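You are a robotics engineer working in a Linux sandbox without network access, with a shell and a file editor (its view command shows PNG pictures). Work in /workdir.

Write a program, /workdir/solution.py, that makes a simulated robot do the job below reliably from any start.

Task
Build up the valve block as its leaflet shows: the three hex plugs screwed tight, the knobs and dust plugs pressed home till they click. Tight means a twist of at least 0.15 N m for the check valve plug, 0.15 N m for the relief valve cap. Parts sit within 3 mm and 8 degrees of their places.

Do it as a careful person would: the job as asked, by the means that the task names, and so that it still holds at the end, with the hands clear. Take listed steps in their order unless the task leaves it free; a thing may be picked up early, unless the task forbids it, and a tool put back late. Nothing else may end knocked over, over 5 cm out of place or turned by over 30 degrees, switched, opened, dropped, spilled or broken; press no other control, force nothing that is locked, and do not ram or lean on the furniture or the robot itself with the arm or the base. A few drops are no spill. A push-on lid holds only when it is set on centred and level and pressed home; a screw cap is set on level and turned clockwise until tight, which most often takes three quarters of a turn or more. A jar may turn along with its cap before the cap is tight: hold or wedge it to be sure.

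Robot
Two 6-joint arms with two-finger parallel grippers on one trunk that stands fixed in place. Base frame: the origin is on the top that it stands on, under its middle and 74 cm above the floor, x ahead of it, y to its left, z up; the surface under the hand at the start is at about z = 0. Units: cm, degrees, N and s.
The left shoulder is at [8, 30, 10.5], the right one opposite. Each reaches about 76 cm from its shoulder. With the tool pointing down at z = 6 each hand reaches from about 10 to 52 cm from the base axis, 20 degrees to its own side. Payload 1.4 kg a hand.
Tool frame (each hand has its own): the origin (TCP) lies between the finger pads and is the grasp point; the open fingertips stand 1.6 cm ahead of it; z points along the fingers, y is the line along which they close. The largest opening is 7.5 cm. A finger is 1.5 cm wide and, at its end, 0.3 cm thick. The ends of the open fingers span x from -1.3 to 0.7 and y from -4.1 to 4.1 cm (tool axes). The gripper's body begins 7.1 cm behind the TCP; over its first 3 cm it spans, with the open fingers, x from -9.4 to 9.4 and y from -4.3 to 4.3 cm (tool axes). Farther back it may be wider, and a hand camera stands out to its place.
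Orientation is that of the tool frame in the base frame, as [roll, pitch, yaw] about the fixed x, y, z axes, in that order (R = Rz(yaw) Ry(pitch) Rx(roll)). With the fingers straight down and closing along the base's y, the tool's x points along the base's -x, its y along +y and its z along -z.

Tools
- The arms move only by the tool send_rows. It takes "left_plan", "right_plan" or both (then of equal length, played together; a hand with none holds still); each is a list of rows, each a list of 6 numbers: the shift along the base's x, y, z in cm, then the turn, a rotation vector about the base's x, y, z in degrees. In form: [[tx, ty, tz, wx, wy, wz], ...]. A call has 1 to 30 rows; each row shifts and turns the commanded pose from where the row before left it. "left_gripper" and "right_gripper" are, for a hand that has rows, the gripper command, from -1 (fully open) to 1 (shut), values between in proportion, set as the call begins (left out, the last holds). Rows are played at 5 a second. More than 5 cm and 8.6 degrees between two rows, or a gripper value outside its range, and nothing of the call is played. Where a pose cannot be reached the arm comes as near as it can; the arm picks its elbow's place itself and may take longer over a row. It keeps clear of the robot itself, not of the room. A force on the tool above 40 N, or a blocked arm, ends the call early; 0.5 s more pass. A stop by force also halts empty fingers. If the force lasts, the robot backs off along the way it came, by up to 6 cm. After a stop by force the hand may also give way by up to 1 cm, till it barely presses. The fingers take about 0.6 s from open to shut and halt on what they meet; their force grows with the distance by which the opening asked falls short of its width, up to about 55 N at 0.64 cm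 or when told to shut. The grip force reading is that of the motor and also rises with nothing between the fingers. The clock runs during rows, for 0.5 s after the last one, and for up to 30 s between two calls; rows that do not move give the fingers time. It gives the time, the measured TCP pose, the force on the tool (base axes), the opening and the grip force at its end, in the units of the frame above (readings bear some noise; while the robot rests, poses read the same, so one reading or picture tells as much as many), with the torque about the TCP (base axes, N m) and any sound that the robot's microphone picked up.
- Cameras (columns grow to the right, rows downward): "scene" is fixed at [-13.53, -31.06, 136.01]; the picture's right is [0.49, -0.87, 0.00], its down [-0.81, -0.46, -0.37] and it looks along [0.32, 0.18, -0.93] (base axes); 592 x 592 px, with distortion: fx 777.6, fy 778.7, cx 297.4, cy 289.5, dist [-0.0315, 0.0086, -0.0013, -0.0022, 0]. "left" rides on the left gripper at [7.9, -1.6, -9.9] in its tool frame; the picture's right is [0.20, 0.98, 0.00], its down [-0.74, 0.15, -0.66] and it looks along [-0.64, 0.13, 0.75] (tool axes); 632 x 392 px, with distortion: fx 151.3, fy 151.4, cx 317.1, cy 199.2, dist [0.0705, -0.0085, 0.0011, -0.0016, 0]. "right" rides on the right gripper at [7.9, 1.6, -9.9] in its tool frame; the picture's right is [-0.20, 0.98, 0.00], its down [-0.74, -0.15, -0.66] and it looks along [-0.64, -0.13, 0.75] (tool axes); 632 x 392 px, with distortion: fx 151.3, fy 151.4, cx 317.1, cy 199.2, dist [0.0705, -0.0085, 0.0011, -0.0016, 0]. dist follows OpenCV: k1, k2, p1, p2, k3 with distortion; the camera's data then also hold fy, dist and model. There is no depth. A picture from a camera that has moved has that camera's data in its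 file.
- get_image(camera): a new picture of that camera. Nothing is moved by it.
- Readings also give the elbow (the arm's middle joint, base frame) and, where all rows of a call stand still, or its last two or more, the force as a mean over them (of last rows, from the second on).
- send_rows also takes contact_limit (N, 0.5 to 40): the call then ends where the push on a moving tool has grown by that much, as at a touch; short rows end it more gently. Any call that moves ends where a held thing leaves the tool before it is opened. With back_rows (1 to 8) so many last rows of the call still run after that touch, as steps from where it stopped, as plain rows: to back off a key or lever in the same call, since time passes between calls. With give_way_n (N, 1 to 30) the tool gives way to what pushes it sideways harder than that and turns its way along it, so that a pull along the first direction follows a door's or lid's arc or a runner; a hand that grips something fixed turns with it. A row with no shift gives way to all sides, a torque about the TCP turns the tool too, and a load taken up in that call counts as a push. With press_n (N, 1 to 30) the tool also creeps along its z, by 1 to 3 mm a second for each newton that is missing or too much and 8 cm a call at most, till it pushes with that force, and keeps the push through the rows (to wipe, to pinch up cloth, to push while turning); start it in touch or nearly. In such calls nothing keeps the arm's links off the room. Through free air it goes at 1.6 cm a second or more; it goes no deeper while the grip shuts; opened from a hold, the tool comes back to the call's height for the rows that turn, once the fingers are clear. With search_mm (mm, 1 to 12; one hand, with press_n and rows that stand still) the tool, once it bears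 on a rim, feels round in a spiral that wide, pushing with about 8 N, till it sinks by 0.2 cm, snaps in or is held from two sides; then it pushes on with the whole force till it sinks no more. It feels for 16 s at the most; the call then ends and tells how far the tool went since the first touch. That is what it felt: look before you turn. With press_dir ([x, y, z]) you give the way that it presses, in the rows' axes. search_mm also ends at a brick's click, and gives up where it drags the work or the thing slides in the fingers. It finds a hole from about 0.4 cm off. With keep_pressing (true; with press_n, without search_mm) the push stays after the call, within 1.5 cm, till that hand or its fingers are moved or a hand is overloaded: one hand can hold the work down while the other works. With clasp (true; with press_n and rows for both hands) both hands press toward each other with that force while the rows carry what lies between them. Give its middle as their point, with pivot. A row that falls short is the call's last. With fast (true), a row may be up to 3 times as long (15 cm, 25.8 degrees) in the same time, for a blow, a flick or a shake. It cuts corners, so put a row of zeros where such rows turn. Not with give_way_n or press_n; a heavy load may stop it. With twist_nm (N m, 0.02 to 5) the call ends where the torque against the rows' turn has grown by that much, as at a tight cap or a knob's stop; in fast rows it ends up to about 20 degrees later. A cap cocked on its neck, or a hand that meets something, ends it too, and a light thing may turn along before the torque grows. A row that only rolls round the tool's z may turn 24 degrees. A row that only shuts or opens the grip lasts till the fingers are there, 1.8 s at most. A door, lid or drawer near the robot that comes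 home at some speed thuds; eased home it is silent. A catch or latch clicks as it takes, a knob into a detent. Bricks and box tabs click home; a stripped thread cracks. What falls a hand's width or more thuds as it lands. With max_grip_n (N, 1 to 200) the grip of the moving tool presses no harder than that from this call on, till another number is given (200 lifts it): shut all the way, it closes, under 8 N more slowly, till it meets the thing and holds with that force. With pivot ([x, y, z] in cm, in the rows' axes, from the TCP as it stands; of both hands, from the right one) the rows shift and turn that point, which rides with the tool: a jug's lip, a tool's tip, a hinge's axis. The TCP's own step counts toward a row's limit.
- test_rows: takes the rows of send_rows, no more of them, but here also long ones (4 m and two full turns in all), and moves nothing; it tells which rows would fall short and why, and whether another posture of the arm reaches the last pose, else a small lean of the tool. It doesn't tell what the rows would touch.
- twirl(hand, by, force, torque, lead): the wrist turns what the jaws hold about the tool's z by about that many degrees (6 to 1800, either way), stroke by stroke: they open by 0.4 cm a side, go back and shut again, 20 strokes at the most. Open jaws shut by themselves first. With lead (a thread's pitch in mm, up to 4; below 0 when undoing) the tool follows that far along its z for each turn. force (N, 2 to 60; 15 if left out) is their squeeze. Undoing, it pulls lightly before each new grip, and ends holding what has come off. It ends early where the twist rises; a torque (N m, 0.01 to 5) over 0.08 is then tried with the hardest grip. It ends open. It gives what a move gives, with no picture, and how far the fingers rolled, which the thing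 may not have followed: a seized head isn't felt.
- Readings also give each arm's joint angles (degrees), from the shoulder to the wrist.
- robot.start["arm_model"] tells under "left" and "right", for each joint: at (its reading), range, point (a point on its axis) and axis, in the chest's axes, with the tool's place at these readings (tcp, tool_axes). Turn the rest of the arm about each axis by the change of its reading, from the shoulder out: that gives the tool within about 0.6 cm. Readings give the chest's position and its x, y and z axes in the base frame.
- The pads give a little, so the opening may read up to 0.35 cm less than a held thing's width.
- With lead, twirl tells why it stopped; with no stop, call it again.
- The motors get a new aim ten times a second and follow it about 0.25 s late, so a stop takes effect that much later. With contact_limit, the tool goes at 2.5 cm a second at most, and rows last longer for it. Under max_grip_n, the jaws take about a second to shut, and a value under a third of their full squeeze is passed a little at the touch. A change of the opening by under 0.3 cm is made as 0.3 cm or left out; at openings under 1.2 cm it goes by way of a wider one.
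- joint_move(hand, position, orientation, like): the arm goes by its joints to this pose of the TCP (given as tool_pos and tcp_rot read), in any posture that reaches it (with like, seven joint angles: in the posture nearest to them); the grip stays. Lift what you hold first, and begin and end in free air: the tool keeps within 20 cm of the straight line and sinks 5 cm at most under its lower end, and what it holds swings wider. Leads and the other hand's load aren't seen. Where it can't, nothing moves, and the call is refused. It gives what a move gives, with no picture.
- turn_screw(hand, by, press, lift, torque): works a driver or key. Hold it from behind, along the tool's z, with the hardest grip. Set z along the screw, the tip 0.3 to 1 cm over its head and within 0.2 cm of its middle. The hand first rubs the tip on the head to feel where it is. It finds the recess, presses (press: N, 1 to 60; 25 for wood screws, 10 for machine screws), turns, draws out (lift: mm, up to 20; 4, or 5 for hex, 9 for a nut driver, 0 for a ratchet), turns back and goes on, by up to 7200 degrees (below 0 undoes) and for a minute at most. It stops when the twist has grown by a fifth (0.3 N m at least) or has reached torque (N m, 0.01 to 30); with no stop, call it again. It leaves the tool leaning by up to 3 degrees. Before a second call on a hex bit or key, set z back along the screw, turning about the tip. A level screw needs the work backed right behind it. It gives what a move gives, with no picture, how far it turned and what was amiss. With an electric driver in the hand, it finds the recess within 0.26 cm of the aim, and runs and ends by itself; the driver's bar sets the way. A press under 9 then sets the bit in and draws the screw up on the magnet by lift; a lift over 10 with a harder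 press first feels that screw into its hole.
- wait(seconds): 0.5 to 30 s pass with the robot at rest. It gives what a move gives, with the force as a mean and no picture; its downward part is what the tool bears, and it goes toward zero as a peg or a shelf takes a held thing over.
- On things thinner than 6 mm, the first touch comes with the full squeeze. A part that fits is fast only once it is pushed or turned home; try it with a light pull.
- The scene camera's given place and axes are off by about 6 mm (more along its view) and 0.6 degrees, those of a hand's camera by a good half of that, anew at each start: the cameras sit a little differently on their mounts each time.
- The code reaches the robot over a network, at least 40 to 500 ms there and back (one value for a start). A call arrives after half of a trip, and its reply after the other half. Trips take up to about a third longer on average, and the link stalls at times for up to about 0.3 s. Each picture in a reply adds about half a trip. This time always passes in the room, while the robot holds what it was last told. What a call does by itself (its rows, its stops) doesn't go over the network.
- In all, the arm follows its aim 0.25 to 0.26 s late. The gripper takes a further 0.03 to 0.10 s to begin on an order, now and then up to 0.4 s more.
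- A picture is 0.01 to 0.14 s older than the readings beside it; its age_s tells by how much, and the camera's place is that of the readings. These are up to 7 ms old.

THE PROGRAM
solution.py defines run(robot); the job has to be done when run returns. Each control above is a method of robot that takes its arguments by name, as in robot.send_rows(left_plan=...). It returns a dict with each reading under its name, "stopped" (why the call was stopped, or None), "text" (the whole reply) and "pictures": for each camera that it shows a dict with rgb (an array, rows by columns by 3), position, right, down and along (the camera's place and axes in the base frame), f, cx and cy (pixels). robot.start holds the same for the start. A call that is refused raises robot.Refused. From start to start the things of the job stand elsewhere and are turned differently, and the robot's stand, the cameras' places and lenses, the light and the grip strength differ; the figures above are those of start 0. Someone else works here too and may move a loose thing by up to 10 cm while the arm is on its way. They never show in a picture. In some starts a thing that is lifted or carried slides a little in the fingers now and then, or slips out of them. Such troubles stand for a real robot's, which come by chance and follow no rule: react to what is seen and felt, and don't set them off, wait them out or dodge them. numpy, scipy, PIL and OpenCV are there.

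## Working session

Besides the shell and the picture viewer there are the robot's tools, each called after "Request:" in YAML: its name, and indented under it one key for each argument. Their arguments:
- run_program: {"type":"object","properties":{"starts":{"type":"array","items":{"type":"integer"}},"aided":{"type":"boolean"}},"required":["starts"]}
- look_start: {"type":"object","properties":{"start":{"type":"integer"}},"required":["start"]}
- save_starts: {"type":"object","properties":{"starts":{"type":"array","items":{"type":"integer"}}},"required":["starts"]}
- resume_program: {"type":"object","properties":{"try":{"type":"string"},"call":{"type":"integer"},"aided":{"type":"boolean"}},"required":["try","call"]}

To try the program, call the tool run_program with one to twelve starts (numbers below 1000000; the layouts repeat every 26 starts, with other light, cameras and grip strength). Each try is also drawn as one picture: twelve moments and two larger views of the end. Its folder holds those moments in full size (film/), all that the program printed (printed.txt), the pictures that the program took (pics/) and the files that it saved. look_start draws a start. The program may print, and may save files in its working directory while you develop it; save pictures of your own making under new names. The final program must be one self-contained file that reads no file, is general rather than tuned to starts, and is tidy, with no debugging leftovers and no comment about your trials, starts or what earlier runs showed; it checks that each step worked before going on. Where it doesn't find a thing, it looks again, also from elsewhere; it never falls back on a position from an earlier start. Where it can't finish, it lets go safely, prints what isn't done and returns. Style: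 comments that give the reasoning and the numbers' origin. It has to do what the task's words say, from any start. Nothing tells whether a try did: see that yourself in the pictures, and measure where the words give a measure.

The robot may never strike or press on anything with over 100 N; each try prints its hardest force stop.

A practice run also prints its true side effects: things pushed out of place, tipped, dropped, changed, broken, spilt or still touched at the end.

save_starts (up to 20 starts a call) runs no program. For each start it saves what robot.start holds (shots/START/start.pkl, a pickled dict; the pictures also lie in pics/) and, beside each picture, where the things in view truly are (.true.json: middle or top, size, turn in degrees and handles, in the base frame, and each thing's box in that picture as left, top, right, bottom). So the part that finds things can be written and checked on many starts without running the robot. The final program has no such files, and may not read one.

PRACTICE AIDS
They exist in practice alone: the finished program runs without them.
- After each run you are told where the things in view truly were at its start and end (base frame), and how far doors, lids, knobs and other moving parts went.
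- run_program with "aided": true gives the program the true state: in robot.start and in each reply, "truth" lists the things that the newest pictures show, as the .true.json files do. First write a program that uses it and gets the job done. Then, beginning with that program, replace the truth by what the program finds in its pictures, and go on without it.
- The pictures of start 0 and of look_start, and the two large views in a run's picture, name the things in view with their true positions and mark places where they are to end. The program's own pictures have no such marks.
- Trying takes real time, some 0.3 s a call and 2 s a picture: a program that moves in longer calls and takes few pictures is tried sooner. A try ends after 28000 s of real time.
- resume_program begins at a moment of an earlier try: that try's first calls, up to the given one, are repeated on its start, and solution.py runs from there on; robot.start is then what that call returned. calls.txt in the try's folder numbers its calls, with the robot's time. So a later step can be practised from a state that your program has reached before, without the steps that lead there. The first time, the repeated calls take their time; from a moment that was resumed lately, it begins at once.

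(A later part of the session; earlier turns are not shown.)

```bash
cd /workdir && cat src/55_find* src/60_look*
```

```text
# ---------------------------------------------------------------------------------------------
# Finding the trays, the leaflet and the loose parts
# ---------------------------------------------------------------------------------------------

GREYS = ("steel", "black", "rubber")
SPOOL_HOLE = np.array([8.7, 0.0, 0.0])  # in a tray's frame
PEGS = [np.array([x, y, 0.0]) for x in (-8.7, 2.9) for y in (6.2, -6.2)]


def alike(first, second):
    """Whether two colours can be taken for each other."""
    return first == second or {first, second} <= set(GREYS)


def best_of(find):
    return max(find.values(), key=lambda part: part.gain)


def bench_tint(views, block):
    """The bare bench's hue in one camera's views, taken before and behind the block."""
    spots = block.point([[x, y, -TOP] for x in (-15, -13, -11, 10, 12, 14) for y in range(-14, 15, 2)])
    samples = []
    for view in views:
        pixels = view.pixel(spots[view.holds(spots)])
        samples.append(lookup(log_colours(view.rgb), pixels[lookup(view.hidden, pixels) == 0]))
    return np.median(np.vstack(samples), axis=0)[:2]


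class Plan:
    """A colour map of all views, laid on a level plane and seen from above."""

    STEP = 0.4

    def __init__(self, room, views, colour, height):
        self.corner = np.array([4.0, room.block.origin[1] - 50])
        x, y = np.meshgrid(np.arange(0, 58, self.STEP), np.arange(0, 120, self.STEP))
        points = np.stack([x + self.corner[0], y + self.corner[1], np.full(x.shape, height)], -1)
        total, self.weight = np.zeros(x.shape), np.zeros(x.shape)
        for view in views:
            way = points - view.eye
            pixels = view.pixel(points)
            seen = view.holds(points) & (lookup(view.hidden, pixels) == 0) & ~meets_box(
                view.eye, unit(way), norm(way), room.block.origin * [1, 1, 0], room.block.axes,
                np.r_[BLOCK_HALF, TOP] + 0.3)
            weight = seen * (way[..., 2] * 400 / norm(way) ** 3) ** 2
            total += weight * lookup(colour_map(view, colour), pixels)
            self.weight += weight
        self.values = total / (self.weight + 1e-9)

    def best_fit(self, points, signs, low, high, headings):
        """The place and heading at which the map is high at some points and low at the others."""
        signed = np.where(self.weight > 0.003, self.values - 0.5, 0).astype(np.float32)
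        first, last = ((np.array(end) - self.corner) / self.STEP for end in (low, high))
        best = (-np.inf,)
        for heading in headings:
            cells = np.round((points @ turn([0, 0, heading]).T)[:, :2] / self.STEP).astype(int)
            half = np.abs(cells).max(0)
            kernel = np.zeros(2 * half[::-1] + 1, np.float32)
            np.add.at(kernel, tuple((cells + half).T[::-1]), signs)
            score = cv2.filter2D(signed, -1, kernel, borderType=cv2.BORDER_CONSTANT)
            score = score[int(first[1]):int(last[1]), int(first[0]):int(last[0])]
            cell = np.array(np.unravel_index(score.argmax(), score.shape)[::-1]) + first.astype(int)
            best = max(best, (score.max() / len(points), *(cell * self.STEP + self.corner), heading))
        return best[1:]


def tray_outline(half):
    outline = Outline()
    for side in (0, 1):
        normal, along = np.eye(3)[side], np.eye(3)[1 - side]
        run = np.linspace(-1, 1, 30)[:, None] * (half[1 - side] - 0.6) * along + TRAY_TOP * UP
        for sign in (-1, 1):
            outline.add(run + sign * half[side] * normal, along, sign * normal, "wood")
    return outline


def fit_tray(views, half, place):
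    """A tray as a box, its edges fitted to all views from a rough place (x, y, heading)."""
    outline, place = tray_outline(half), np.array(place, float)

    def posed(trial):
        return outline.posed(np.r_[trial[:2], 0], turn([0, 0, trial[2]]))

    for reach in (6, 3, 2):
        now, edges = posed(place), []
        for view in views:
            found, normal, contrast = now.search(view, reach)
            use = (view.holds(now.points) & (lookup(view.hidden, found) == 0) & (contrast > 0.06)
                   & (norm(now.points - view.eye) < 36))
            if use.any():
                edges.append((view, use, found[use], normal[use]))

        def misfit(trial):
            points = posed(trial).points
            return np.concatenate([(trial - place) * 0.3] + [
                ((view.pixel(points[use]) - found) * normal).sum(1)
                for view, use, found, normal in edges])

        place = least_squares(misfit, place, loss="cauchy", f_scale=reach / 3).x
    return np.r_[place[:2], 0], turn([0, 0, place[2]]), half


def find_furniture(room, views):
    """Puts the three trays and the two leaflets into the room."""
    y = room.block.origin[1]
    wood, trays = Plan(room, views, "wood", TRAY_TOP), []
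    for half, low, high in ((TRAY_HALF, 15, 36), (TRAY_HALF, -40, -15), (KIT_HALF, 46, 62)):
        outline = tray_outline(half)
        gaps = np.array([-2.0, -1.2, -0.4, 0.4, 1.2, 2.0])
        points = outline.points + gaps[:, None, None] * outline.outward
        place = wood.best_fit(points.reshape(-1, 3), np.repeat(-np.sign(gaps), len(outline.points)),
                              (18, y + low), (44, y + high), np.arange(-24, 25, 2))
        trays.append(fit_tray(views, half, place))
    room.trays, (middle, axes, half) = trays[:2], trays[2]
    # The other kit's parts are low along its near side, with tall shafts farther off.
    room.kit = [trays[2], (middle, axes, np.r_[half[:2] - 0.7, 4.0]),
                (middle + axes @ [0, 7, 0], axes, np.array([half[0], 6.0, 10.5]))]
    gaps = np.array([-2.0, -1.2, -0.4, 0.4, 1.2, 2.0])
    foot = np.array([[gap, side, 0] for gap in gaps for side in np.linspace(-20.5, 20.5, 60)])
    place = Plan(room, views, "pale", 0.0).best_fit(foot, np.sign(foot[:, 0]), (38, y - 14),
                                                    (58, y + 14), np.arange(-16, 17, 1))
    room.leaflets = [room.board(*place, 22.0), room.board(middle[0] + 15, middle[1] + 22, 0, 26.0)]
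    room.surveyed = True


class Finder:
    """Keeps the room's list of loose parts true to the pictures.

    A find is a spot where something lies, with the best reading of it for each kind it may be.
    """

    def __init__(self, room):
        self.room = room
        self.finds = []
        self.loose = {kind: kind.count for kind in KINDS}

    def share_out(self):
        """Gives the kinds that are still loose to the finds that they fit best."""
        slots = [kind for kind, count in self.loose.items() for _ in range(count)]
        worth = np.array([[find[kind].gain * find[kind].match if kind in find else 0
                           for kind in slots] for find in self.finds])
        worth = worth.reshape(len(self.finds), len(slots))
        self.room.parts = [self.finds[i][slots[j]] for i, j
                           in zip(*linear_sum_assignment(worth, maximize=True)) if worth[i, j] > 0]

    def patches(self, views, centre, level, colour, half, most=3, skip=None):
        """Cuts of the views that show a place best, with what cannot be told there blanked."""
        grey = colour in GREYS and level < TOP - 0.5
        probes = centre + np.vstack([np.zeros(3), 0.7 * circle(6)])
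        worth = []
        for view in views:
            way = centre - view.eye
            if norm(way) < 40 and view.holds(centre, 3):
                clear = 1 - self.room.unclear(view, probes, level, grey).mean()
                if clear > 0.5:
                    worth.append((clear / norm(way), view))
        patches = []
        for _, view in sorted(worth, key=lambda pair: -pair[0])[:most]:
            patch = Patch(view, centre, half, 0.12)
            coarse = self.room.unclear(view, patch.points[::2, ::2], level, grey)
            patch.known *= 1 - cv2.resize(coarse.astype(np.float32), patch.known.shape)
            for part in self.room.parts + self.room.fitted:
                way = part.centre - view.eye
                near = norm(np.cross(unit(way), patch.ray)) * patch.range < half + part.kind.length
                if part is not skip and near and (alike(part.kind.colour, colour)
                                                  or norm(way) < patch.range):
                    patch.hide(part)
            patches.append(patch)
        return patches

    def identify(self, views, spot, level, kinds, skip=None):
        """For each of these kinds that may lie at a spot, the pose that fits the views best."""
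        half = max(np.hypot(kind.length / 2, kind.radius) for kind in kinds) + 0.6
        patches = self.patches(views, np.r_[spot[:2], level + 1.1], level, kinds[0].colour, half,
                               skip=skip)
        find, shifts = {}, square(1.0, 0.1)
        # Parts mostly stand upright, so in far views any other pose has to fit clearly better.
        handicap = 0.98 if sum(patch.range < 21 for patch in patches) > 2 else 0.93

        def ranked(kind, axes, patches):
            parts = [best_place(patches, Part(kind, np.r_[spot[:2], level + kind.depth(axis)], axis),
                                shifts) for axis in axes]
            return sorted(parts, key=lambda part: -part.gain * (part.axis[2] > 0.99 or handicap))

        for kind in kinds if patches else ():
            likely = [part.axis for part in ranked(kind, kind.resting_axes(), patches[:2])[:6]]
            part, *rivals = ranked(kind, likely + [UP] * (0 in kind.rests), patches)
            if abs(part.axis[2]) < 0.99:
                part = ranked(kind, turn(np.outer(range(-15, 16, 5), UP)) @ part.axis, patches)[0]
            part.doubtful = any(rival.gain > 0.87 * part.gain for rival in rivals
                                if abs(rival.axis[2] - part.axis[2]) > 0.1)
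            find[kind] = part
        best = max([part.gain for part in find.values()], default=0)
        return {kind: part for kind, part in find.items()
                if part.gain > 0.6 * best and part.match > 0.2}

    def locate(self, views, part, reach=1.0, most=3):
        """A part whose height and axis are known, at the level shift that fits the views best."""
        half = np.hypot(part.kind.length / 2, part.kind.radius) + 0.3
        patches = self.patches(views, part.centre, self.room.level(part.centre), part.kind.colour,
                               half, most, part)
        return best_place(patches, part, square(reach, reach / 15)) if patches else None

    def shows(self, view, part):
        """Whether nothing keeps a view from showing a part that lies there."""
        return bool(self.patches([view], part.centre, self.room.level(part.centre),
                                 part.kind.colour, 0.0, skip=part))

    def forget(self, part):
        self.finds = [find for find in self.finds if part not in find.values()]
        self.share_out()

    def find_hole(self, knob, views):
        """Tips a knob to where a view shows its hole, the only mark on it; tells if one does.

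        The hole is darker than the flat round it by over 0.65, other spots by 0.35 at most.
        """
        level, options = self.room.level(knob.centre), [(0.48, None)]
        aside = square(0.9, 0.05)[:, :2]
        aside = aside[norm(aside) < 0.92]
        for patch in self.patches(views, knob.centre, level, "black", 2.0, 4, knob):
            middle = best_place([patch], knob, square(0.8, 0.1)).at(KNOB.waist)
            light = log_colours(patch.cut(patch.view.rgb))[..., 2]
            ways = aside @ patch.plane - np.sqrt(1 - norm(aside) ** 2)[:, None] * patch.ray
            first = unit(np.cross(ways, patch.plane[0]))
            spokes = circle(8)[:, :2] @ np.stack([first, np.cross(ways, first)], 1)
            hole, flat = (sample(light, patch.project(middle + KNOB.waist * ways[:, None] + radius
                                                      * spokes)) for radius in (0.2, 0.68))
            depth = np.sort(flat, 1)[:, :3].mean(1) - hole.mean(1)
            if patch.range < 28:
                options.append((depth.max(), -ways[depth.argmax()]))
        axis = max(options, key=lambda option: option[0])[1]
        if axis is not None:
            knob.tip(axis)
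            if not knob.perched:
                knob.centre[2], knob.perched = level + KNOB.depth(axis), True
        return axis is not None

    def recheck(self, part, views):
        """What fresh views make of a known part: the part anew, or None where it is gone.

        It is placed as the first view shows it.
        """
        old = next(find for find in self.finds if part in find.values())
        level, known = self.room.level(part.centre), views + part.views
        if part.perched:
            find = {part.kind: self.locate(views[:1], part)}
            find[part.kind].perched = True
        else:
            kinds = [kind for kind in self.wanted() if alike(kind.colour, part.kind.colour)]
            kinds = list(dict.fromkeys([part.kind] + kinds))
            find = self.identify(views, part.centre, level, kinds, part)
            if find and norm((best_of(find).centre - part.centre)[:2]) < 0.8 and part.views:
                find = self.identify(known, part.centre, level, kinds, part)
            else:
                known = views
        self.finds = [other for other in self.finds if other is not old]
        if find and best_of(find).match > 0.12:
            self.finds.append(find)
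        self.share_out()
        for fresh in find.values():
            if fresh in self.room.parts:
                if fresh.kind is KNOB:
                    fresh.doubtful = not self.find_hole(fresh, known)
                fresh.centre = (self.locate(views[:1], fresh, 0.6) or fresh).centre
                return fresh
        return None

    def in_hand(self, arm, view):
        """The held part as the hand's own camera shows it; the pads leave it little freedom."""
        held, kind = arm.load, arm.load.kind
        patch = Patch(arm.in_tool(view), held.centre, np.hypot(kind.length / 2, kind.radius), 0.08)
        patch.known *= 1 - patch.cut(np.float32(hand_mask(arm, arm.width, 1)))
        level = np.linalg.inv(arm.pose()[1])
        shifts = square(0.6, 0.03)
        if kind not in RINGS:  # between the pads it cannot be off to the side
            shifts = np.outer(np.arange(-0.7, 0.71, 0.02), level @ unit(np.cross(
                arm.pose()[1][:, 1], UP)))
        else:
            shifts = shifts @ level.T
        return best_place([patch], held, shifts)

    def seeds(self, view):
        """Spots (colour, place, level) at which the view shows something of a part's size."""
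        for colour in ("red", "blue", "green", "yellow", "black", "steel"):
            mask = ((colour_map(view, colour) > 0.55) & (view.hidden == 0)).astype(np.uint8)
            _, _, stats, centres = cv2.connectedComponentsWithStats(mask)
            for area, pixel in zip(stats[1:, cv2.CC_STAT_AREA], centres[1:]):
                if not 8 <= area < 4000:
< truncated lines 290-298 >
...     and not self.room.unclear(view, spot[None], level, colour in GREYS)[0]):
                        yield colour, spot, self.room.level(spot)

    def off_limits(self, spot):
        return any(box_distance(spot * [1, 1, 0], *box) < 0
                   for box in self.room.kit[:1] + self.room.leaflets)

    def explained(self, view, colour, spot):
        """Whether a known find of that colour lies on the view's ray through a spot."""
        ray = unit(spot - view.eye)
        for part in [best_of(find) for find in self.finds] + self.room.fitted:
            aside = norm(np.cross(part.balls()[:, :3] - view.eye, ray)).min()
            if alike(part.kind.colour, colour) and aside < part.kind.radius + 0.2:
                return True
        return False

    def wanted(self):
        """The kinds that may lie about. Spools and O-rings leave their trays only by accident."""
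        return [kind for kind in KINDS if self.loose[kind] > sum(
            part.kind is kind and part.perched for part in self.room.parts)]

    def discover(self, views):
        """Adds the things that the views show and the list does not hold yet."""
        wanted = self.wanted()
        tried = []
        for view in views:
            for colour, spot, level in self.seeds(view):
                kinds = [kind for kind in wanted if alike(kind.colour, colour)]
                if kinds and not self.explained(view, colour, spot) and not any(
                        norm(spot - entry[2]) < 0.7 and alike(colour, entry[1]) for entry in tried):
                    tried.append((view, colour, spot, self.identify(views, spot, level, kinds)))
        tried = [entry for entry in tried if entry[3]]
        tried.sort(key=lambda entry: -best_of(entry[3]).gain * best_of(entry[3]).match)
        for view, colour, spot, find in tried:
            if not self.explained(view, colour, spot) and all(
                    norm(best_of(find).centre - best_of(other).centre) > 1.2
                    for other in self.finds):
                self.finds.append(find)
        self.share_out()

    def look_in_trays(self, views):
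        """Spools stand in a hole of their tray, and O-rings hang on its pegs."""
        for middle, axes, _ in self.room.trays:
            places = [(SPOOL, SPOOL_HOLE, 0.6)] + [(kind, peg, 2.6) for peg in PEGS for kind in RINGS]
            for kind, place, foot in places:
                spot = middle + axes @ place + (foot + kind.length / 2) * UP
                part = self.locate(views, Part(kind, spot), 0.8)
                if kind is SPOOL and (part is None or part.match < 0.15):
                    part = Part(kind, spot)  # it is hard to see, and too tall to risk missing it
                    part.gain = part.match = 0.15
                if part is not None and part.match >= 0.15:
                    part.perched = True
                    self.finds.append({kind: part})
        self.share_out()
# ---------------------------------------------------------------------------------------------
# Getting about and getting one's bearings
# ---------------------------------------------------------------------------------------------


def aimed(heading, tilt=0.0, roll=0.0):
    """Tool axes: turned about the vertical, the fingertips tilted away from the hand's camera."""
    heading, tilt, roll = (np.asarray(angle, float)[..., None] for angle in (heading, tilt, roll))
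    return turn(heading * UP) @ turn(tilt * [0, -1, 0]) @ turn(roll * [1, 0, 0]) @ DOWN


class Bench:
    """The two arms in their room: how they get about, and how they find out where they are."""

    def __init__(self, robot):
        self.robot = robot
        self.arms = [Arm(robot, "left"), Arm(robot, "right")]
        self.room = Room(self.arms)
        self.sightings = []
        self.views = []
        self.able = []  # the arms that are calibrated

    @property
    def block(self):
        return self.room.block

    def travel(self, arm, goal, opening=None, rest=4):
        """Takes an arm to a posture by a clear way, with the other arm folded away.

        An arm that is held up backs off the way it came, and keeps away from there.
        """
        for other in self.arms:
            if other is not arm and not other.folded and goal is not arm.home:
                self.travel(other, other.home, rest=1)
        for _ in range(3):
            path = np.vstack([arm.joints, self.room.route(arm, goal, max(arm.width, opening or 0))])
            if arm.follow(path[1:], speed=15 if arm.load else 25, rest=rest, opening=opening):
                return
            arm.snags.append(arm.joints)
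            way = np.vstack([np.linspace(*leg, 12, endpoint=False) for leg in zip(path, path[1:])])
            away = length(way, arm.joints)
            back = way[:away.argmin() + 1][::-1]
            arm.follow(back[:1 + (length(back, arm.joints) < 7).sum()], speed=10, free=False)
            if length(goal, arm.snags[-1]) < 4:
                break
        raise Trouble(f"the {arm.hand} arm did not get there")

    def view_from(self, arm, goal):
        """A picture from that posture or, if the arm cannot get there, from where it is."""
        with suppress(Trouble):
            self.travel(arm, goal, WIDE)
        return self.snap(arm)

    def snap(self, arm):
        """A hand's picture, with what its own hand and the rest of the robot hide in it."""
        return self.furnish(arm.picture())

    def furnish(self, view):
        view.hidden = hand_mask(view.arm, view.opening)
        bulks = [[column[4 * (arm is view.arm):] for column in arm.bulk()] for arm in self.arms]
        mast = [np.outer([0, 4, 8, 12, 16, 20], UP), np.array([5.6, 5.6, 3.5, 3.5, 3.5, 3.5])]
        view.bulk = [np.concatenate(column) for column in zip(mast, *bulks)]
        return view

    def lookouts(self, arm, low, high, count=500, heights=(12, 16)):
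        """Random postures in free air, with the TCP over that part of the bench."""
        random = self.room.random
        points = np.c_[random.uniform(low, high, (count, 2)), random.uniform(*heights, count)]
        outward = np.degrees(np.arctan2(*(points - arm.base).T[1::-1]))
        axes = turn(outward[:, None] * UP) @ turn(random.uniform(0, 30, (count, 1)) * [0, -1, 0])
        axes = axes @ aimed(random.uniform(-105, 105, count), 0, random.uniform(-8, 8, count))
        joints, reached = arm.solve(points, axes)
        joints = joints[reached]
        return joints[self.room.clearance(arm, joints, WIDE) > 1.5] if len(joints) else joints

    def sight(self, view, reaches=(4, 2.5, 1.5), spread=(0.15, 0.4)):
        """Fits a hand's view to the block, and learns from it. None if the block is not seen."""
        fitted, agree, share = self.block.fit(view, view.hidden, reaches, spread)
        if agree < 60 or share < 0.5:
            return None
        self.sightings.append((view.arm, view.motors, self.block.local(fitted.eye),
                               self.block.axes.T @ fitted.axes))
        return fitted

    def sight_block(self, arm):
        """A view with its camera's pose fitted to the block, and the view as the joints put it."""
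        view = self.snap(arm)
        hidden = view.hidden.copy()
        tall = [part for part in self.room.fitted if part.at(part.kind.length)[2] > TOP + 0.3]
        for part in tall + ([arm.load.posed(*arm.pose())] if arm.load else []):
            outline = part.points(part.kind.rings + [0, 0.15]).reshape(-1, 3)
            fill_hull(hidden, view.pixel(np.maximum(outline, [-99, -99, TOP])))
        fitted, agree, share = self.block.fit(view, hidden)
        return (fitted if agree >= 40 and share > 0.4 else view), view

    def align(self, arm, point):
        """Corrects the arm by a look at the block, for that point near the hand."""
        fitted, view = self.sight_block(arm)
        arm.correct(fitted.eye + fitted.axes @ view.axes.T @ (point - view.eye) - point)
        return fitted

    def find_mount(self, arm):
        views = []
        for opening in (WIDE, 0.0, 2.8):
            arm.hold(5, opening)
            views.append(arm.picture())
        fit_mount(arm, views)

    def calibrate_arm(self, arm):
        """Looks at the block from six unlike postures and fits the joints' offsets to that."""
        middle = self.block.origin[:2]
        postures = self.lookouts(arm, middle - [16, 22], middle + [12, 22], 900)
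        hidden = hand_mask(arm, WIDE)
        worth = np.array([self.block.in_sight(view, hidden).sum()
                          / max(norm(view.eye - self.block.origin), 17) ** 2
                          for view in map(arm.view_from, postures)])
        if (worth > 0.2).sum() < 6:
            return False
        postures = postures[worth >= max(0.2, np.sort(worth)[-40:][0])]
        visited, good = [arm.joints], 0
        for _ in range(12):
            apart = np.min([norm((postures - joints) * [1, 1, 1, 1, 1, 0.4])
                            for joints in visited], axis=0)
            goal = postures[apart.argmax() if good else apart.argmin() if len(visited) == 1
                            else self.room.random.integers(len(postures))]
            visited.append(goal)
            view = self.view_from(arm, goal)
            self.views.append(view)
            if not (good and self.sight(view, (7, 5, 3, 2, 1.5), (0.5, 1.0))):
                found = spot_block(view, hidden)
                if found is None:
                    continue
                block, fitted = found
                self.sightings.append((arm, view.motors, block.local(fitted.eye),
                                       block.axes.T @ fitted.axes))
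            calibrate(self.arms, self.block, self.sightings)
            good += 1
            if good == 6:
                break
        return good >= 3

    def find_block(self):
        """The block, roughly: from the pictures at hand, or else by looking about."""
        found = spot_block(View(self.robot.start["pictures"]["scene"]))
        for attempt in range(16):
            if found:
                return found[0]
            arm = self.arms[attempt % 2]
            postures = self.lookouts(arm, [14, -40], [30, 40], 200)
            target = [26, (0, -10, 10, -25, -20, 25, 30, -35)[attempt // 2], TOP]
            hidden = hand_mask(arm, WIDE)
            probe = Block(*target[:2], 0)
            worth = [probe.in_sight(view, hidden).sum() / max(norm(view.eye - target), 24) ** 2
                     for view in map(arm.view_from, postures)]
            found = spot_block(self.view_from(arm, postures[np.argmax(worth)]), hidden)
        raise Trouble("the block was not found")

    def bearings(self):
        for arm in self.arms:
            self.find_mount(arm)
        self.room.block = self.find_block()
        for arm in sorted(self.arms, key=lambda arm: norm(arm.base - self.block.origin)):
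            if self.calibrate_arm(arm):
                self.able.append(arm)
        for view in self.views:
            view.eye, view.axes = view.arm.camera(view.motors + view.arm.offsets)
        for arm in self.able:
            arm.tint = bench_tint([view for view in self.views if view.arm is arm], self.block)
        self.views = [view for view in self.views if view.arm in self.able]
        for view in self.views:
            view.cache.clear()

    def ground_seen(self, view, hidden, cells):
        """Which cells of the bench a view shows from near enough and steeply enough."""
        way = cells - view.eye
        good = view.holds(cells, 12) & (norm(way) < 33) & (-way[:, 2] > 0.55 * norm(way))
        good &= lookup(hidden, view.pixel(cells)) == 0
        for share in (0.3, 0.65, 1.0):  # the block may be in the way
            point = cells - way * share * (TOP - cells[:, 2:]) / -way[:, 2:]
            good &= (np.abs(self.block.local(point)[:, :2]) > BLOCK_HALF + 0.2).any(1)
        return good

    def survey(self, middle=None, radius=np.inf, views=()):
        """Yields new views till they and the given ones show that part of the bench."""
        x, y = np.meshgrid(np.arange(2, 52, 1.5), np.arange(-47, 43, 1.5) + self.block.origin[1])
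        cells = np.c_[x.ravel(), y.ravel(), np.ones(x.size)]
        cells = cells[(np.abs(self.block.local(cells)[:, :2]) > BLOCK_HALF + 0.8).any(1)]
        if middle is None:
            cells = cells[cells[:, 0] > 4]
        else:
            cells = cells[norm((cells - middle)[:, :2]) < radius]
        for arm in self.arms:
            cells = cells[norm(cells - arm.base) > 6]
        if not len(cells):
            return
        unseen = np.ones(len(cells), bool)
        hidden = {arm: hand_mask(arm, WIDE, 8) for arm in self.able}
        for view in views:
            unseen &= ~self.ground_seen(view, hidden[view.arm], cells)
        nearest = np.array([norm(cells - arm.base) for arm in self.able]).argmin(0)
        for arm in sorted(self.able, key=lambda arm: -norm(arm.joints - arm.home)):
            own = nearest == self.able.index(arm)
            if (own & unseen).sum() < 3:
                continue
            postures = self.lookouts(arm, cells[own, :2].min(0) - 10, cells[own, :2].max(0) + 10,
                                     800)
            sees = np.array([self.ground_seen(arm.view_from(joints), hidden[arm], cells)
                             for joints in postures]).reshape(-1, len(cells))
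            while (gain := (sees & unseen & own).sum(1)).max(initial=0) >= 3:
                best = (gain / (norm(postures - arm.joints) + 300)).argmax()
                view = self.view_from(arm, postures[best])
                unseen &= ~(self.ground_seen(view, hidden[arm], cells) | sees[best])
                yield view

    def look_at(self, part, unlike=()):
        """A near view of a part from a free posture, if possible from another side than these."""
        level, grey = self.room.level(part.centre), part.kind.colour in GREYS
        probes = part.centre + np.vstack([np.zeros(3), part.kind.radius * circle(6)])
        options = []
        for arm in self.able:
            hidden = hand_mask(arm, WIDE, 6)
            for joints in self.lookouts(arm, part.centre[:2] - 14, part.centre[:2] + 14, 300,
                                        (level + 5, 14)):
                view = arm.view_from(joints)
                view.hidden, view.bulk = hidden, ((), ())
                way = view.eye - part.centre
                if view.holds(probes, 25).all():
                    clear = 1 - self.room.unclear(view, probes, level, grey).mean()
                    fresh = min([0.8] + [norm(unit(way) - unit(other.eye - part.centre))
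                                         for other in unlike])
                    options.append((clear ** 3 * (0.3 + fresh) / max(norm(way), 15), arm, joints))
        if not options:
            raise Trouble(f"there is no view of the {part.kind.name}")
        return self.view_from(*max(options, key=lambda option: option[0])[1:])
```

```bash
cd /workdir && cat src/40_parts* src/50_room*
```

```text
# ---------------------------------------------------------------------------------------------
# The parts, and how they show in a picture
# ---------------------------------------------------------------------------------------------


def arc(radius, centre, low, high, steps=9):
    """Rings (height, radius) of a ball's zone between two latitudes."""
    angle = np.radians(np.linspace(low, high, steps))
    return list(zip(centre + radius * np.sin(angle), radius * np.cos(angle)))


def stack(*drums):
    """Cylinders (top, radius) that stand on each other."""
    feet = [0] + [top for top, _ in drums]
    return [[(foot, radius), (top, radius)] for foot, (top, radius) in zip(feet, drums)]


def coil(radius, length):
    return dict(pieces=stack((length, radius)), rests=(0, 90), reversible=True, waist=length / 2,
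                hole=[(0, radius - 0.2), (length, radius - 0.2)], faint=0.35, squeeze=20)


def torus(radius):
    cord = arc(0.28, 0.28, -90, 90, 5)
    return dict(pieces=[[(z, radius - 0.3 + r) for z, r in cord]], rests=(0,), reversible=True,
                hole=[(z, radius - 0.3 - r) for z, r in cord], waist=0.28, width=0.5, faint=0.3,
                squeeze=14)


class Kind:
    """A kind of part. All are round: convex pieces, each given by rings (height, radius).

    Heights count from the part's lower end as it is built in. rests are the tilts of its axis
    at which it can lie on a level surface. The pads take it at its waist; while it stands, the
    fingertips go down to its hem, if it has one, as what is below that goes into the block.
    faint is the share of its silhouette that may fail to show its colour.
    """

    def __init__(self, name, colour, count, pieces, rests, waist, hem=None, hole=(),
                 reversible=False, faint=0.5, squeeze=30, width=None):
        self.name, self.colour, self.count = name, colour, count
        self.pieces = [np.array(piece, float) for piece in pieces]
        self.rings = np.vstack(self.pieces)
        self.hole = np.array(hole, float)
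        self.length, self.radius = self.rings.max(0)
        self.rests, self.reversible, self.faint = rests, reversible, faint
        self.waist, self.hem, self.squeeze = waist, hem, squeeze
        self.width = width or 2 * max(np.interp(waist, *piece.T, left=0, right=0)
                                      for piece in self.pieces)

    def depth(self, axis):
        """How far the part reaches below its middle when its axis points that way."""
        rise = np.asarray(axis)[..., 2:]
        return ((self.length / 2 - self.rings[:, 0]) * rise
                + self.rings[:, 1] * np.sqrt(np.maximum(1 - rise ** 2, 0))).max(-1)

    def resting_axes(self):
        axes = []
        for tilt in np.radians(self.rests):
            count = 1 if np.sin(tilt) < 0.01 else 12
            around = circle(count)[:6 if self.reversible else None]
            axes += list(np.sin(tilt) * around + np.cos(tilt) * UP)
        return axes


BALL = Kind("steel ball", "steel", 2, [arc(0.95, 0.95, -90, 90)], (0,), 0.95, faint=0.35)
POPPET = Kind("relief poppet", "yellow", 1, [[(0, 0.55), (0.6, 1.15), (1.8, 1.15)]],
              (0, 46, 90, 180), 1.2, 0.95)
CHECK_SPRING = Kind("check spring", "yellow", 2, hem=1.3, **coil(0.9, 2.0))
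RELIEF_SPRING = Kind("relief spring", "red", 1, hem=1.5, **coil(1.1, 2.7))
CHECK_RING = Kind("check valve o-ring", "rubber", 2, **torus(1.65))
RELIEF_RING = Kind("relief valve o-ring", "green", 1, **torus(1.85))
CHECK_PLUG = Kind("check valve plug", "steel", 2, stack((1.3, 0.95), (1.5, 1.8), (2.7, 1.45)),
                  (0, 55, 109, 180), 2.1, 1.75, faint=0.4)
RELIEF_CAP = Kind("relief valve cap", "yellow", 1, stack((1.3, 1.15), (1.5, 2.0), (3.2, 1.65)),
                  (0, 55, 103, 180), 2.4, 1.95)
RETURN_SPRING = Kind("return spring", "blue", 2, hem=1.15, **coil(0.7, 2.2))
SPOOL = Kind("valve spool", "steel", 2,
             stack((1.1, 0.78), (1.7, 0.45), (2.6, 0.78), (3.2, 0.45), (4.2, 0.78), (4.8, 0.45),
                   (6.55, 0.78), (7.7, 0.36)), (90,), 5.5, 4.6, faint=0.3)
KNOB = Kind("spool knob", "black", 2, [arc(1.4, 1.1, -52, 90)], (0,), 1.1, squeeze=50)
DUST_PLUGS = {
    colour: Kind(f"{colour} dust plug", colour, 1, stack((1.0, 0.72), (1.2, 1.2), (2.3, 0.84)),
                 (0, 64, 108, 180), 1.8, 1.45, squeeze=40)
    for colour in PORTS}
KINDS = [BALL, POPPET, CHECK_SPRING, RELIEF_SPRING, CHECK_RING, RELIEF_RING, CHECK_PLUG, RELIEF_CAP,
         RETURN_SPRING, SPOOL, KNOB, *DUST_PLUGS.values()]
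RINGS = (CHECK_RING, RELIEF_RING)


def across(axis):
    """Two unit vectors square to an axis and to each other."""
    first = unit(np.cross(axis, [1.0, 0, 0] if abs(axis[0]) < 0.8 else [0, 1.0, 0]))
    return np.array([first, np.cross(axis, first)])


def tilt_of(axis):
    return np.degrees(np.arccos(np.clip(np.asarray(axis)[..., 2], -1, 1)))


class Part:
    """A part by its middle and its axis, in the base frame or, while held, in the tool frame."""

    ROUND = circle(20)[:, :2]

    def __init__(self, kind, centre, axis=UP):
        self.kind = kind
        self.centre, self.axis = np.array(centre, float), unit(np.array(axis, float))
        # What the pictures said of it: the views, its score in them and the share of a full one.
        self.views, self.gain, self.match = [], 0.0, 0.0
        self.doubtful = False  # another pose would fit them nearly as well
        self.perched = False  # in a hole or on a peg, which fixes its height and its axis

    def at(self, height):
        """The point of its axis at that height above its lower end."""
        return self.centre + (np.asarray(height)[..., None] - self.kind.length / 2) * self.axis

    @property
    def foot(self):
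        """The height of its lowest point."""
        return self.centre[2] - self.kind.depth(self.axis)

    def points(self, rings):
        spokes = self.ROUND @ across(self.axis)
        return self.at(rings[:, 0])[:, None] + rings[:, 1, None, None] * spokes

    def posed(self, origin, axes):
        return Part(self.kind, origin + axes @ self.centre, axes @ self.axis)

    def seen_from(self, origin, axes):
        return self.posed(-axes.T @ origin, axes.T)

    def tip(self, axis):
        """Turns it about its waist."""
        self.centre = self.at(self.kind.waist) + (self.kind.length / 2 - self.kind.waist) * axis
        self.axis = axis

    def rods(self):
        return [(self.at((piece[0, 0] + piece[-1, 0]) / 2), self.axis, piece[:, 1].max(),
                 (piece[-1, 0] - piece[0, 0]) / 2) for piece in self.kind.pieces]

    def balls(self):
        radius = min(self.kind.radius, self.kind.length / 2)
        heights = np.linspace(radius, self.kind.length - radius, 2 + int(self.kind.length / 2))
        centres = self.at(heights)
        if self.kind in RINGS:
            centres = self.points(np.array([[radius, self.kind.radius - radius]]))[0, ::2]
        return np.c_[centres, np.full(len(centres), radius)]


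def ramp(value, low, high):
    return np.clip((value - low) / (high - low), 0, 1)


def grown(image, size):
    return cv2.dilate(image, cv2.getStructuringElement(cv2.MORPH_ELLIPSE, (size, size)))


def log_colours(rgb):
    """Red over green, green over blue, and brightness, as logarithms."""
    red, green, blue = cv2.split(np.log(cv2.GaussianBlur(np.float32(rgb), (0, 0), 0.6) + 6))
    return cv2.merge([red - green, green - blue, green])


def surroundings(image):
    """The median over some 50 pixels of an image with values from 0 to 5.6."""
    coarse = cv2.resize(image * 45, None, fx=0.25, fy=0.25, interpolation=cv2.INTER_AREA)
    median = cv2.medianBlur(np.clip(coarse + 0.5, 0, 255).astype(np.uint8), 13)
    return cv2.resize(median.astype(np.float32), image.shape[::-1]) / 45


def colour_map(view, colour):
    """How surely each pixel has that colour, from 0 to 1.

    Hues count from the bench's brown in the same camera, which takes out the colour cast.
    Against that brown, wood is 0.1 yellower and anything grey has 0.45 less of both ratios.
    """
    if "maps" not in view.cache:
        warm, sunny, light = cv2.split(log_colours(view.rgb) - np.float32([*view.arm.tint, 0]))

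        def trimmed(hue, excess):
            """A blurred edge lies where a channel's excess, not its ratio, is down to half."""
            excess = np.maximum(excess, 0) * np.exp(light)
            return grown(hue, 5) * ramp(excess / (grown(excess, 5) + 1), 0.2, 0.6)

        yellow = trimmed(ramp(sunny - 0.8 * warm, 0.25, 0.55) * ramp(warm, -0.35, -0.2),
                         0.9 - np.exp(-sunny))
        maps = dict(red=trimmed(ramp(warm, 0.2, 0.5), np.exp(warm) - 1.05),
                    blue=trimmed(ramp(-sunny, 0.4, 0.65), np.exp(-sunny) - 1),
                    green=trimmed(np.minimum(ramp(-warm, 0.1, 0.35), ramp(sunny, -0.05, 0.1))
                                  * (1 - yellow), 1 - np.exp(warm)), yellow=yellow)
        # The fringe of a blue or green part passes through grey.
        plain = 1 - grown(np.maximum(maps["blue"], maps["green"]), 7)
        pale = -warm - sunny
        sheen = np.clip(surroundings(pale + 2) - 2, -0.05, 0.14)
        grey = ramp(pale - 0.8 * sheen, 0.06, 0.28) * plain
        lighter = light - surroundings(light)
        dark = ramp(-lighter, 0.3, 0.8) * plain * ramp(pale, -0.3, -0.05)
        groove = cv2.morphologyEx(light, cv2.MORPH_BLACKHAT, np.ones((9, 9), np.uint8))
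        maps.update(black=np.maximum(grey * (1 - ramp(lighter, 0.1, 0.5)), dark),
                    rubber=np.maximum(ramp(groove, 0.15, 0.5) * plain * ramp(pale, -0.3, -0.1), dark),
                    steel=grey * ramp(lighter, -0.8, -0.4),
                    pale=ramp(pale, 0.08, 0.25), wood=ramp(sunny, -0.02, 0.12))
        view.cache["maps"] = {name: np.uint8(255 * values) for name, values in maps.items()}
    return view.cache["maps"][colour] / np.float32(255)


def slopes(image):
    """Squared slopes of an image, over all its channels: with the angle doubled, and in size."""
    x, y = (np.atleast_3d(cv2.Sobel(image, cv2.CV_32F, *way, scale=1 / 8))
            for way in ((1, 0), (0, 1)))
    return (x * x - y * y).sum(2), 2 * (x * y).sum(2), (x * x + y * y).sum(2)


class Patch:
    """A small, straight-on, undistorted cut of a view round a point, to hold parts against.

    A part scores by its colour inside its silhouette and by edges along its outlines.
    """

    SLACK = 11  # cells by which a part is shifted about
    BAND = 0.5  # a cm of outline counts as much as this many square cm of colour

    def __init__(self, view, centre, half, step):
        self.view, self.step = view, step
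        self.range = norm(centre - view.eye)
        self.ray = (centre - view.eye) / self.range
        self.plane = across(self.ray)
        self.half = int(half / step) + self.SLACK
        grid = np.arange(-self.half, self.half + 1) * step
        self.points = centre + np.stack(np.meshgrid(grid, grid), -1) @ self.plane
        self.pixels = view.pixel(self.points).astype(np.float32)
        self.known = view.holds(self.points, 1).astype(np.float32)
        self.evidence = {}

    def cut(self, image):
        return cv2.remap(image, self.pixels, None, cv2.INTER_LINEAR,
                         borderMode=cv2.BORDER_REPLICATE)

    def project(self, points):
        way = points - self.view.eye
        scale = self.range / self.step / (way @ self.ray)
        return (way @ self.plane.T) * scale[..., None] + self.half

    def corners(self, points):
        """Points on a canvas three times as fine as the patch, as OpenCV takes them."""
        return np.round((self.project(points) * 3 + 1) * 16).astype(np.int32)

    def paint(self, canvas, points, shade):
        hull = cv2.convexHull(self.corners(points).reshape(-1, 2))
        return cv2.fillConvexPoly(canvas, hull, shade, cv2.LINE_8, 4)

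    def shrunk(self, canvas):
        return cv2.resize(canvas, self.known.shape, interpolation=cv2.INTER_AREA) / np.float32(100)

    def drawing(self, part):
        """A part with its sides at 1 and the end faces that show at 2."""
        kind, canvas = part.kind, np.zeros(3 * np.array(self.known.shape), np.uint8)
        order = 1 if part.axis @ self.ray < 0 else -1
        for piece in kind.pieces[::order]:
            points = part.points(piece)[::order]
            self.paint(canvas, points, 100)
            if len(piece) < 5:  # the other pieces are rounded
                self.paint(canvas, points[-1], 200)
        if len(kind.hole):
            points = part.points(kind.hole)[::order]
            self.paint(canvas, points[-1], 100)
            canvas *= np.maximum.reduce([self.paint(np.ones_like(canvas), ring, 0)
                                         for ring in points])
        return self.shrunk(canvas)

    def gleam(self, part):
        """Where polished steel looks grey as it mirrors the room above, and not the brown bench."""
        canvas = np.zeros(3 * np.array(self.known.shape), np.uint8)
        for piece in part.kind.pieces[::1 if part.axis @ self.ray < 0 else -1]:
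            points = part.points(np.vstack([piece[0] * [1, 0], piece, piece[-1] * [1, 0]]))
            beside = np.roll(points, -1, 1)
            facets = np.stack([points[:-1], beside[:-1], beside[1:], points[1:]], 2).reshape(-1, 4, 3)
            normals = unit(np.cross(facets[:, 2] - facets[:, 0], facets[:, 3] - facets[:, 1]))
            facing = normals @ self.ray
            lit = (facing < 0) & ((self.ray - 2 * facing[:, None] * normals) @ self.view.up > 0.1)
            self.paint(canvas, points, 0)
            for facet in self.corners(facets[lit]):
                cv2.fillConvexPoly(canvas, facet, 100, cv2.LINE_8, 4)
        return self.shrunk(canvas)

    def hide(self, part):
        self.known *= 1 - grown(np.minimum(self.drawing(part), 1), 5)

    def clues(self, kind):
        """What each cell adds if it is inside the part, or on an outline that runs either way."""
        if "edges" not in self.evidence:
            along, slant, size = slopes(log_colours(self.cut(self.view.rgb)))
            scale = grown(size, 5) + (0.35 * self.step) ** 2
            sure = 1 - grown(1 - self.known, 3)
            self.evidence["edges"] = [along / scale * sure, slant / scale * sure, -0.15 * sure]
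        if kind not in self.evidence:
            share = (self.cut(colour_map(self.view, kind.colour)) - kind.faint) * self.known
            self.evidence[kind] = cv2.merge([share] + self.evidence["edges"]) * self.step ** 2
        return self.evidence[kind]

    def scores(self, part):
        """The part's score at each shift by whole cells, and the most that it could score."""
        kind = part.kind
        drawing = self.drawing(part)
        coloured = self.gleam(part) if kind.colour == "steel" else drawing
        along, slant, size = slopes(cv2.GaussianBlur(drawing, (0, 0), 0.5))
        weight = self.BAND / self.step * np.minimum(np.sqrt(size), 0.4) / (size + 1e-6)
        shape = cv2.merge([np.minimum(coloured, 1), along * weight, slant * weight, size * weight])
        inner = slice(self.SLACK, -self.SLACK)
        most = (shape * self.known[..., None]).sum((0, 1)) @ [1 - kind.faint, 0, 0, 0.5]
        return (cv2.matchTemplate(self.clues(kind), shape[inner, inner], cv2.TM_CCORR),
                most * self.step ** 2)


def best_place(patches, part, shifts):
    """The part, moved by that one of the shifts at which it scores best in all patches."""
    total, most = np.zeros(len(shifts)), 1e-3
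    for patch in patches:
        scores, full = patch.scores(part)
        if len(patches) > 1:  # views from far apart agree only to about 0.2 cm
            scores = (scores + 2 * grown(scores, 5)) / 3
        moves = patch.project(part.centre + shifts) - patch.project(part.centre) + patch.SLACK
        total += map_coordinates(scores, moves.T[::-1], order=3, mode="nearest")
        most += full
    found = Part(part.kind, part.centre + shifts[total.argmax()], part.axis)
    found.views = [patch.view for patch in patches]
    found.gain, found.match = total.max() / len(patches), total.max() / most
    return found


def square(half, step):
    """Level shifts that fill a square."""
    steps = np.arange(-half, half + step / 2, step)
    return np.array([[x, y, 0] for x in steps for y in steps])
# ---------------------------------------------------------------------------------------------
# What the hands must keep clear of, and ways round it
# ---------------------------------------------------------------------------------------------

TRAY_TOP = 1.8
TRAY_HALF = np.array([11.0, 9.0, TRAY_TOP])
KIT_HALF = np.array([12.1, 11.6, TRAY_TOP])  # the tray of another kit, which stands to the left
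FOOT_HALF = np.array([2.1, BLOCK_HALF[1] + 2.6, 0.8])  # the block's two feet


def length(first, second):
    """Roughly how many cm the hand sweeps between two postures."""
    return norm((first - second) * [0.6, 0.6, 0.5, 0.3, 0.3, 0.15])


def box_distance(points, centre, axes, half):
    beyond = np.abs((points - centre) @ axes) - half
    return norm(np.maximum(beyond, 0)) + np.minimum(beyond.max(-1), 0)


def rod_distance(points, centre, axis, radius, half):
    along = (points - centre) @ axis
    aside = norm(points - centre - along[..., None] * axis) - radius
    along = np.abs(along) - half
    return (np.hypot(np.maximum(aside, 0), np.maximum(along, 0))
            + np.minimum(np.maximum(aside, along), 0))


def meets_box(eye, rays, reach, centre, axes, half):
    """Which rays from the eye enter a box within that reach."""
    rays, eye = rays @ axes, (eye - centre) @ axes
    ends = np.stack([-half - eye, half - eye], -2) / np.where(rays == 0, 1e-9, rays)[..., None, :]
    enter, leave = ends.min(-2).max(-1), ends.max(-2).min(-1)
    return (enter < leave) & (leave > 0) & (enter < reach)


class Room:
    """The bench with all that stands on it, as boxes and rods."""

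    def __init__(self, arms):
        self.arms = arms
        self.block = None
        self.trays = []  # (centre, axes, half sizes)
        self.kit, self.pegs = [], []
        self.parts, self.fitted = [], []  # the loose parts, and those built in
        self.surveyed = False
        # Until the leaflet is found, it is taken to be as near as it could stand.
        self.leaflets = [self.board(43.0, 0.0, 0.0, 120.0)]
        self.random = np.random.default_rng(0)

    @staticmethod
    def board(x, y, heading, half_width):
        """A leaflet on its stand, by the middle of its foot. It leans back by 18 degrees."""
        axes = turn([0, 0, heading]) @ turn([0, 18, 0])
        half = np.array([5.0, half_width, 20.0])
        return np.array([x, y, 0]) + axes @ [half[0], 0, half[2] - 4], axes, half

    def boxes(self):
        boxes = self.trays + self.kit + self.leaflets
        if not self.surveyed:  # nothing on the bench is taller than a spool in its tray
            boxes = boxes + [(np.zeros(3), np.eye(3), np.array([99, 199, 8.3]))]
        if self.block is not None:
            middle, axes = self.block.origin, self.block.axes
            boxes = boxes + [
                (middle * [1, 1, 0], axes, np.r_[BLOCK_HALF, TOP]),
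                (middle * [1, 1, 0], axes, FOOT_HALF),
                (middle + [0, -69, 0], np.eye(3), np.array([99, 20, 99])),  # the bench's end wall
                (middle + [-58, -60, 0], np.eye(3), np.array([20, 20, 99]))]  # its corner behind
        return boxes

    def level(self, point):
        """The height of what a part at that place (any stack) stands on."""
        flat = np.asarray(point) * [1, 1, 0]
        return np.max([np.zeros(flat.shape[:-1])] + [
            half[2] * (box_distance(flat, centre, axes, half) < 0)
            for centre, axes, half in self.boxes() if half[2] < 8], axis=0)

    def unclear(self, view, points, level, grey=False):
        """Where a view cannot tell about parts that stand on that level.

        That is where something is in front, and for grey parts also where grey things are behind.
        """
        way = points - view.eye
        reach, rays = norm(way), unit(way)
        if grey:
            reach = np.maximum(reach, (level - view.eye[2]) / np.minimum(rays[..., 2], -1e-3) + 0.3)
        unclear = lookup(view.hidden, view.pixel(points)) > 0
        plates = [(arm.base, np.eye(3), np.array([3.9, 10.3, 0.5])) for arm in self.arms]
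        for box in self.boxes() + plates:
            if box[2][2] > level + 0.1 and not (grey and any(box is tray for tray in self.trays)):
                unclear |= meets_box(view.eye, rays, reach, box[0], box[1], box[2] + 0.15 * grey)
        for tray in self.trays if grey and level < 1 else ():
            unclear |= meets_box(view.eye, rays, norm(way), *tray)
        for centre, radius in zip(*view.bulk):
            along = rays @ (centre - view.eye)
            unclear |= ((norm(centre - view.eye) ** 2 - along ** 2 < radius ** 2)
                        & (along > 0) & (along < reach + radius * grey))
        return unclear

    def rods(self, skip=()):
        rods = [(np.zeros(3), UP, 5.0, 4.5), (np.array([-1.0, 0, 0]), UP, 3.0, 60.0)]  # the mast
        rods += [(arm.base, UP, 5.0, 13.5) for arm in self.arms] + self.pegs
        for part in self.parts + self.fitted:
            if part not in skip:
                rods += part.rods()
        return rods

    def clearance(self, arm, joints, opening, load=None, skip=(), now=False):
        """The least gap between the arm at these joint angles (any stack) and anything else.

        The leaflet, the wall and the robot itself are known less well and count as nearer.
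        The other arm counts as folded away, unless the question is about now.
        """
        centres, radii = arm.balls(joints, opening, load)
        gap = centres[..., 2].copy()
        for box in self.boxes():
            gap = np.minimum(gap, box_distance(centres, *box) - (0.7 if box[2][2] > 15 else 0))
        low, high = centres.reshape(-1, 3).min(0) - 12, centres.reshape(-1, 3).max(0) + 12
        for rod in self.rods(skip):
            if (low[:2] < rod[0][:2]).all() and (rod[0][:2] < high[:2]).all():
                gap = np.minimum(gap, rod_distance(centres, *rod))
        gap = (gap - radii).min(-1)
        gap = np.minimum(gap, arm.own_gap(joints) + 0.4)
        points = arm.chain(joints)[2]
        # With the wrist over the arm's own foot, the least error swings the whole arm about.
        gap = np.minimum(gap, norm((points[..., 4, :] - arm.base)[..., :2]) - 8)
        for snag in arm.snags:
            gap = np.minimum(gap, length(joints, snag) / 2 - 1.5)
        for other in self.arms:
            if other is not arm:
                for centre, radius in zip(*other.bulk(None if now else other.home)):
                    gap = np.minimum(gap, (norm(centres - centre) - radii - radius - 1.5).min(-1))
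        return gap

    def route(self, arm, goal, opening, margin=1.5):
        """Joint angles to pass on the way to a goal.

        The shortest way through a net of random postures; a link is checked only once a
        shortest way uses it.
        """
        start = arm.joints

        def gaps(joints):
            return self.clearance(arm, joints, opening, arm.load, now=True)

        ends = gaps(np.array([start, goal]))

        def passable(first, second):
            count = int(length(first, second) / 1.2) + 2
            joints = first + np.linspace(0, 1, count)[:, None] * (second - first)
            # Near either end the arm may be as close to things as it is there.
            needed = np.minimum.reduce([np.full(count, margin)] + [
                gap - 0.15 + 0.12 * length(joints, end) for gap, end in zip(ends, (start, goal))])
            return (gaps(joints) >= needed).all()

        if passable(start, goal):
            return goal[None]
        for scatter in (0.6, 1.2, 2.0):
            vias = start + self.random.uniform(-0.4, 1.4, (300, 1)).clip(0, 1) * (goal - start)
            vias = vias + self.random.normal(size=(300, 6)) * scatter * [8, 14, 14, 12, 8, 12]
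            vias = np.clip(vias, *(arm.limits.T + arm.offsets + [[3], [-3]]))
            nodes = np.vstack([start, goal, vias[gaps(vias) > margin + 0.3][:70]])
            cost = length(nodes[:, None], nodes) + 4
            checked = np.zeros(cost.shape, bool)
            for _ in range(120):
                before = dijkstra(cost, indices=1, return_predecessors=True)[1]
                if before[0] < 0:
                    break
                way = [0]
                while way[-1] != 1:
                    way.append(before[way[-1]])
                for i, j in zip(way, way[1:]):
                    if not checked[i, j] and not passable(nodes[i], nodes[j]):
                        cost[i, j] = cost[j, i] = 0
                        break
                    checked[i, j] = checked[j, i] = True
                else:
                    return nodes[way[1:]]
        raise Trouble("there is no clear way")
```

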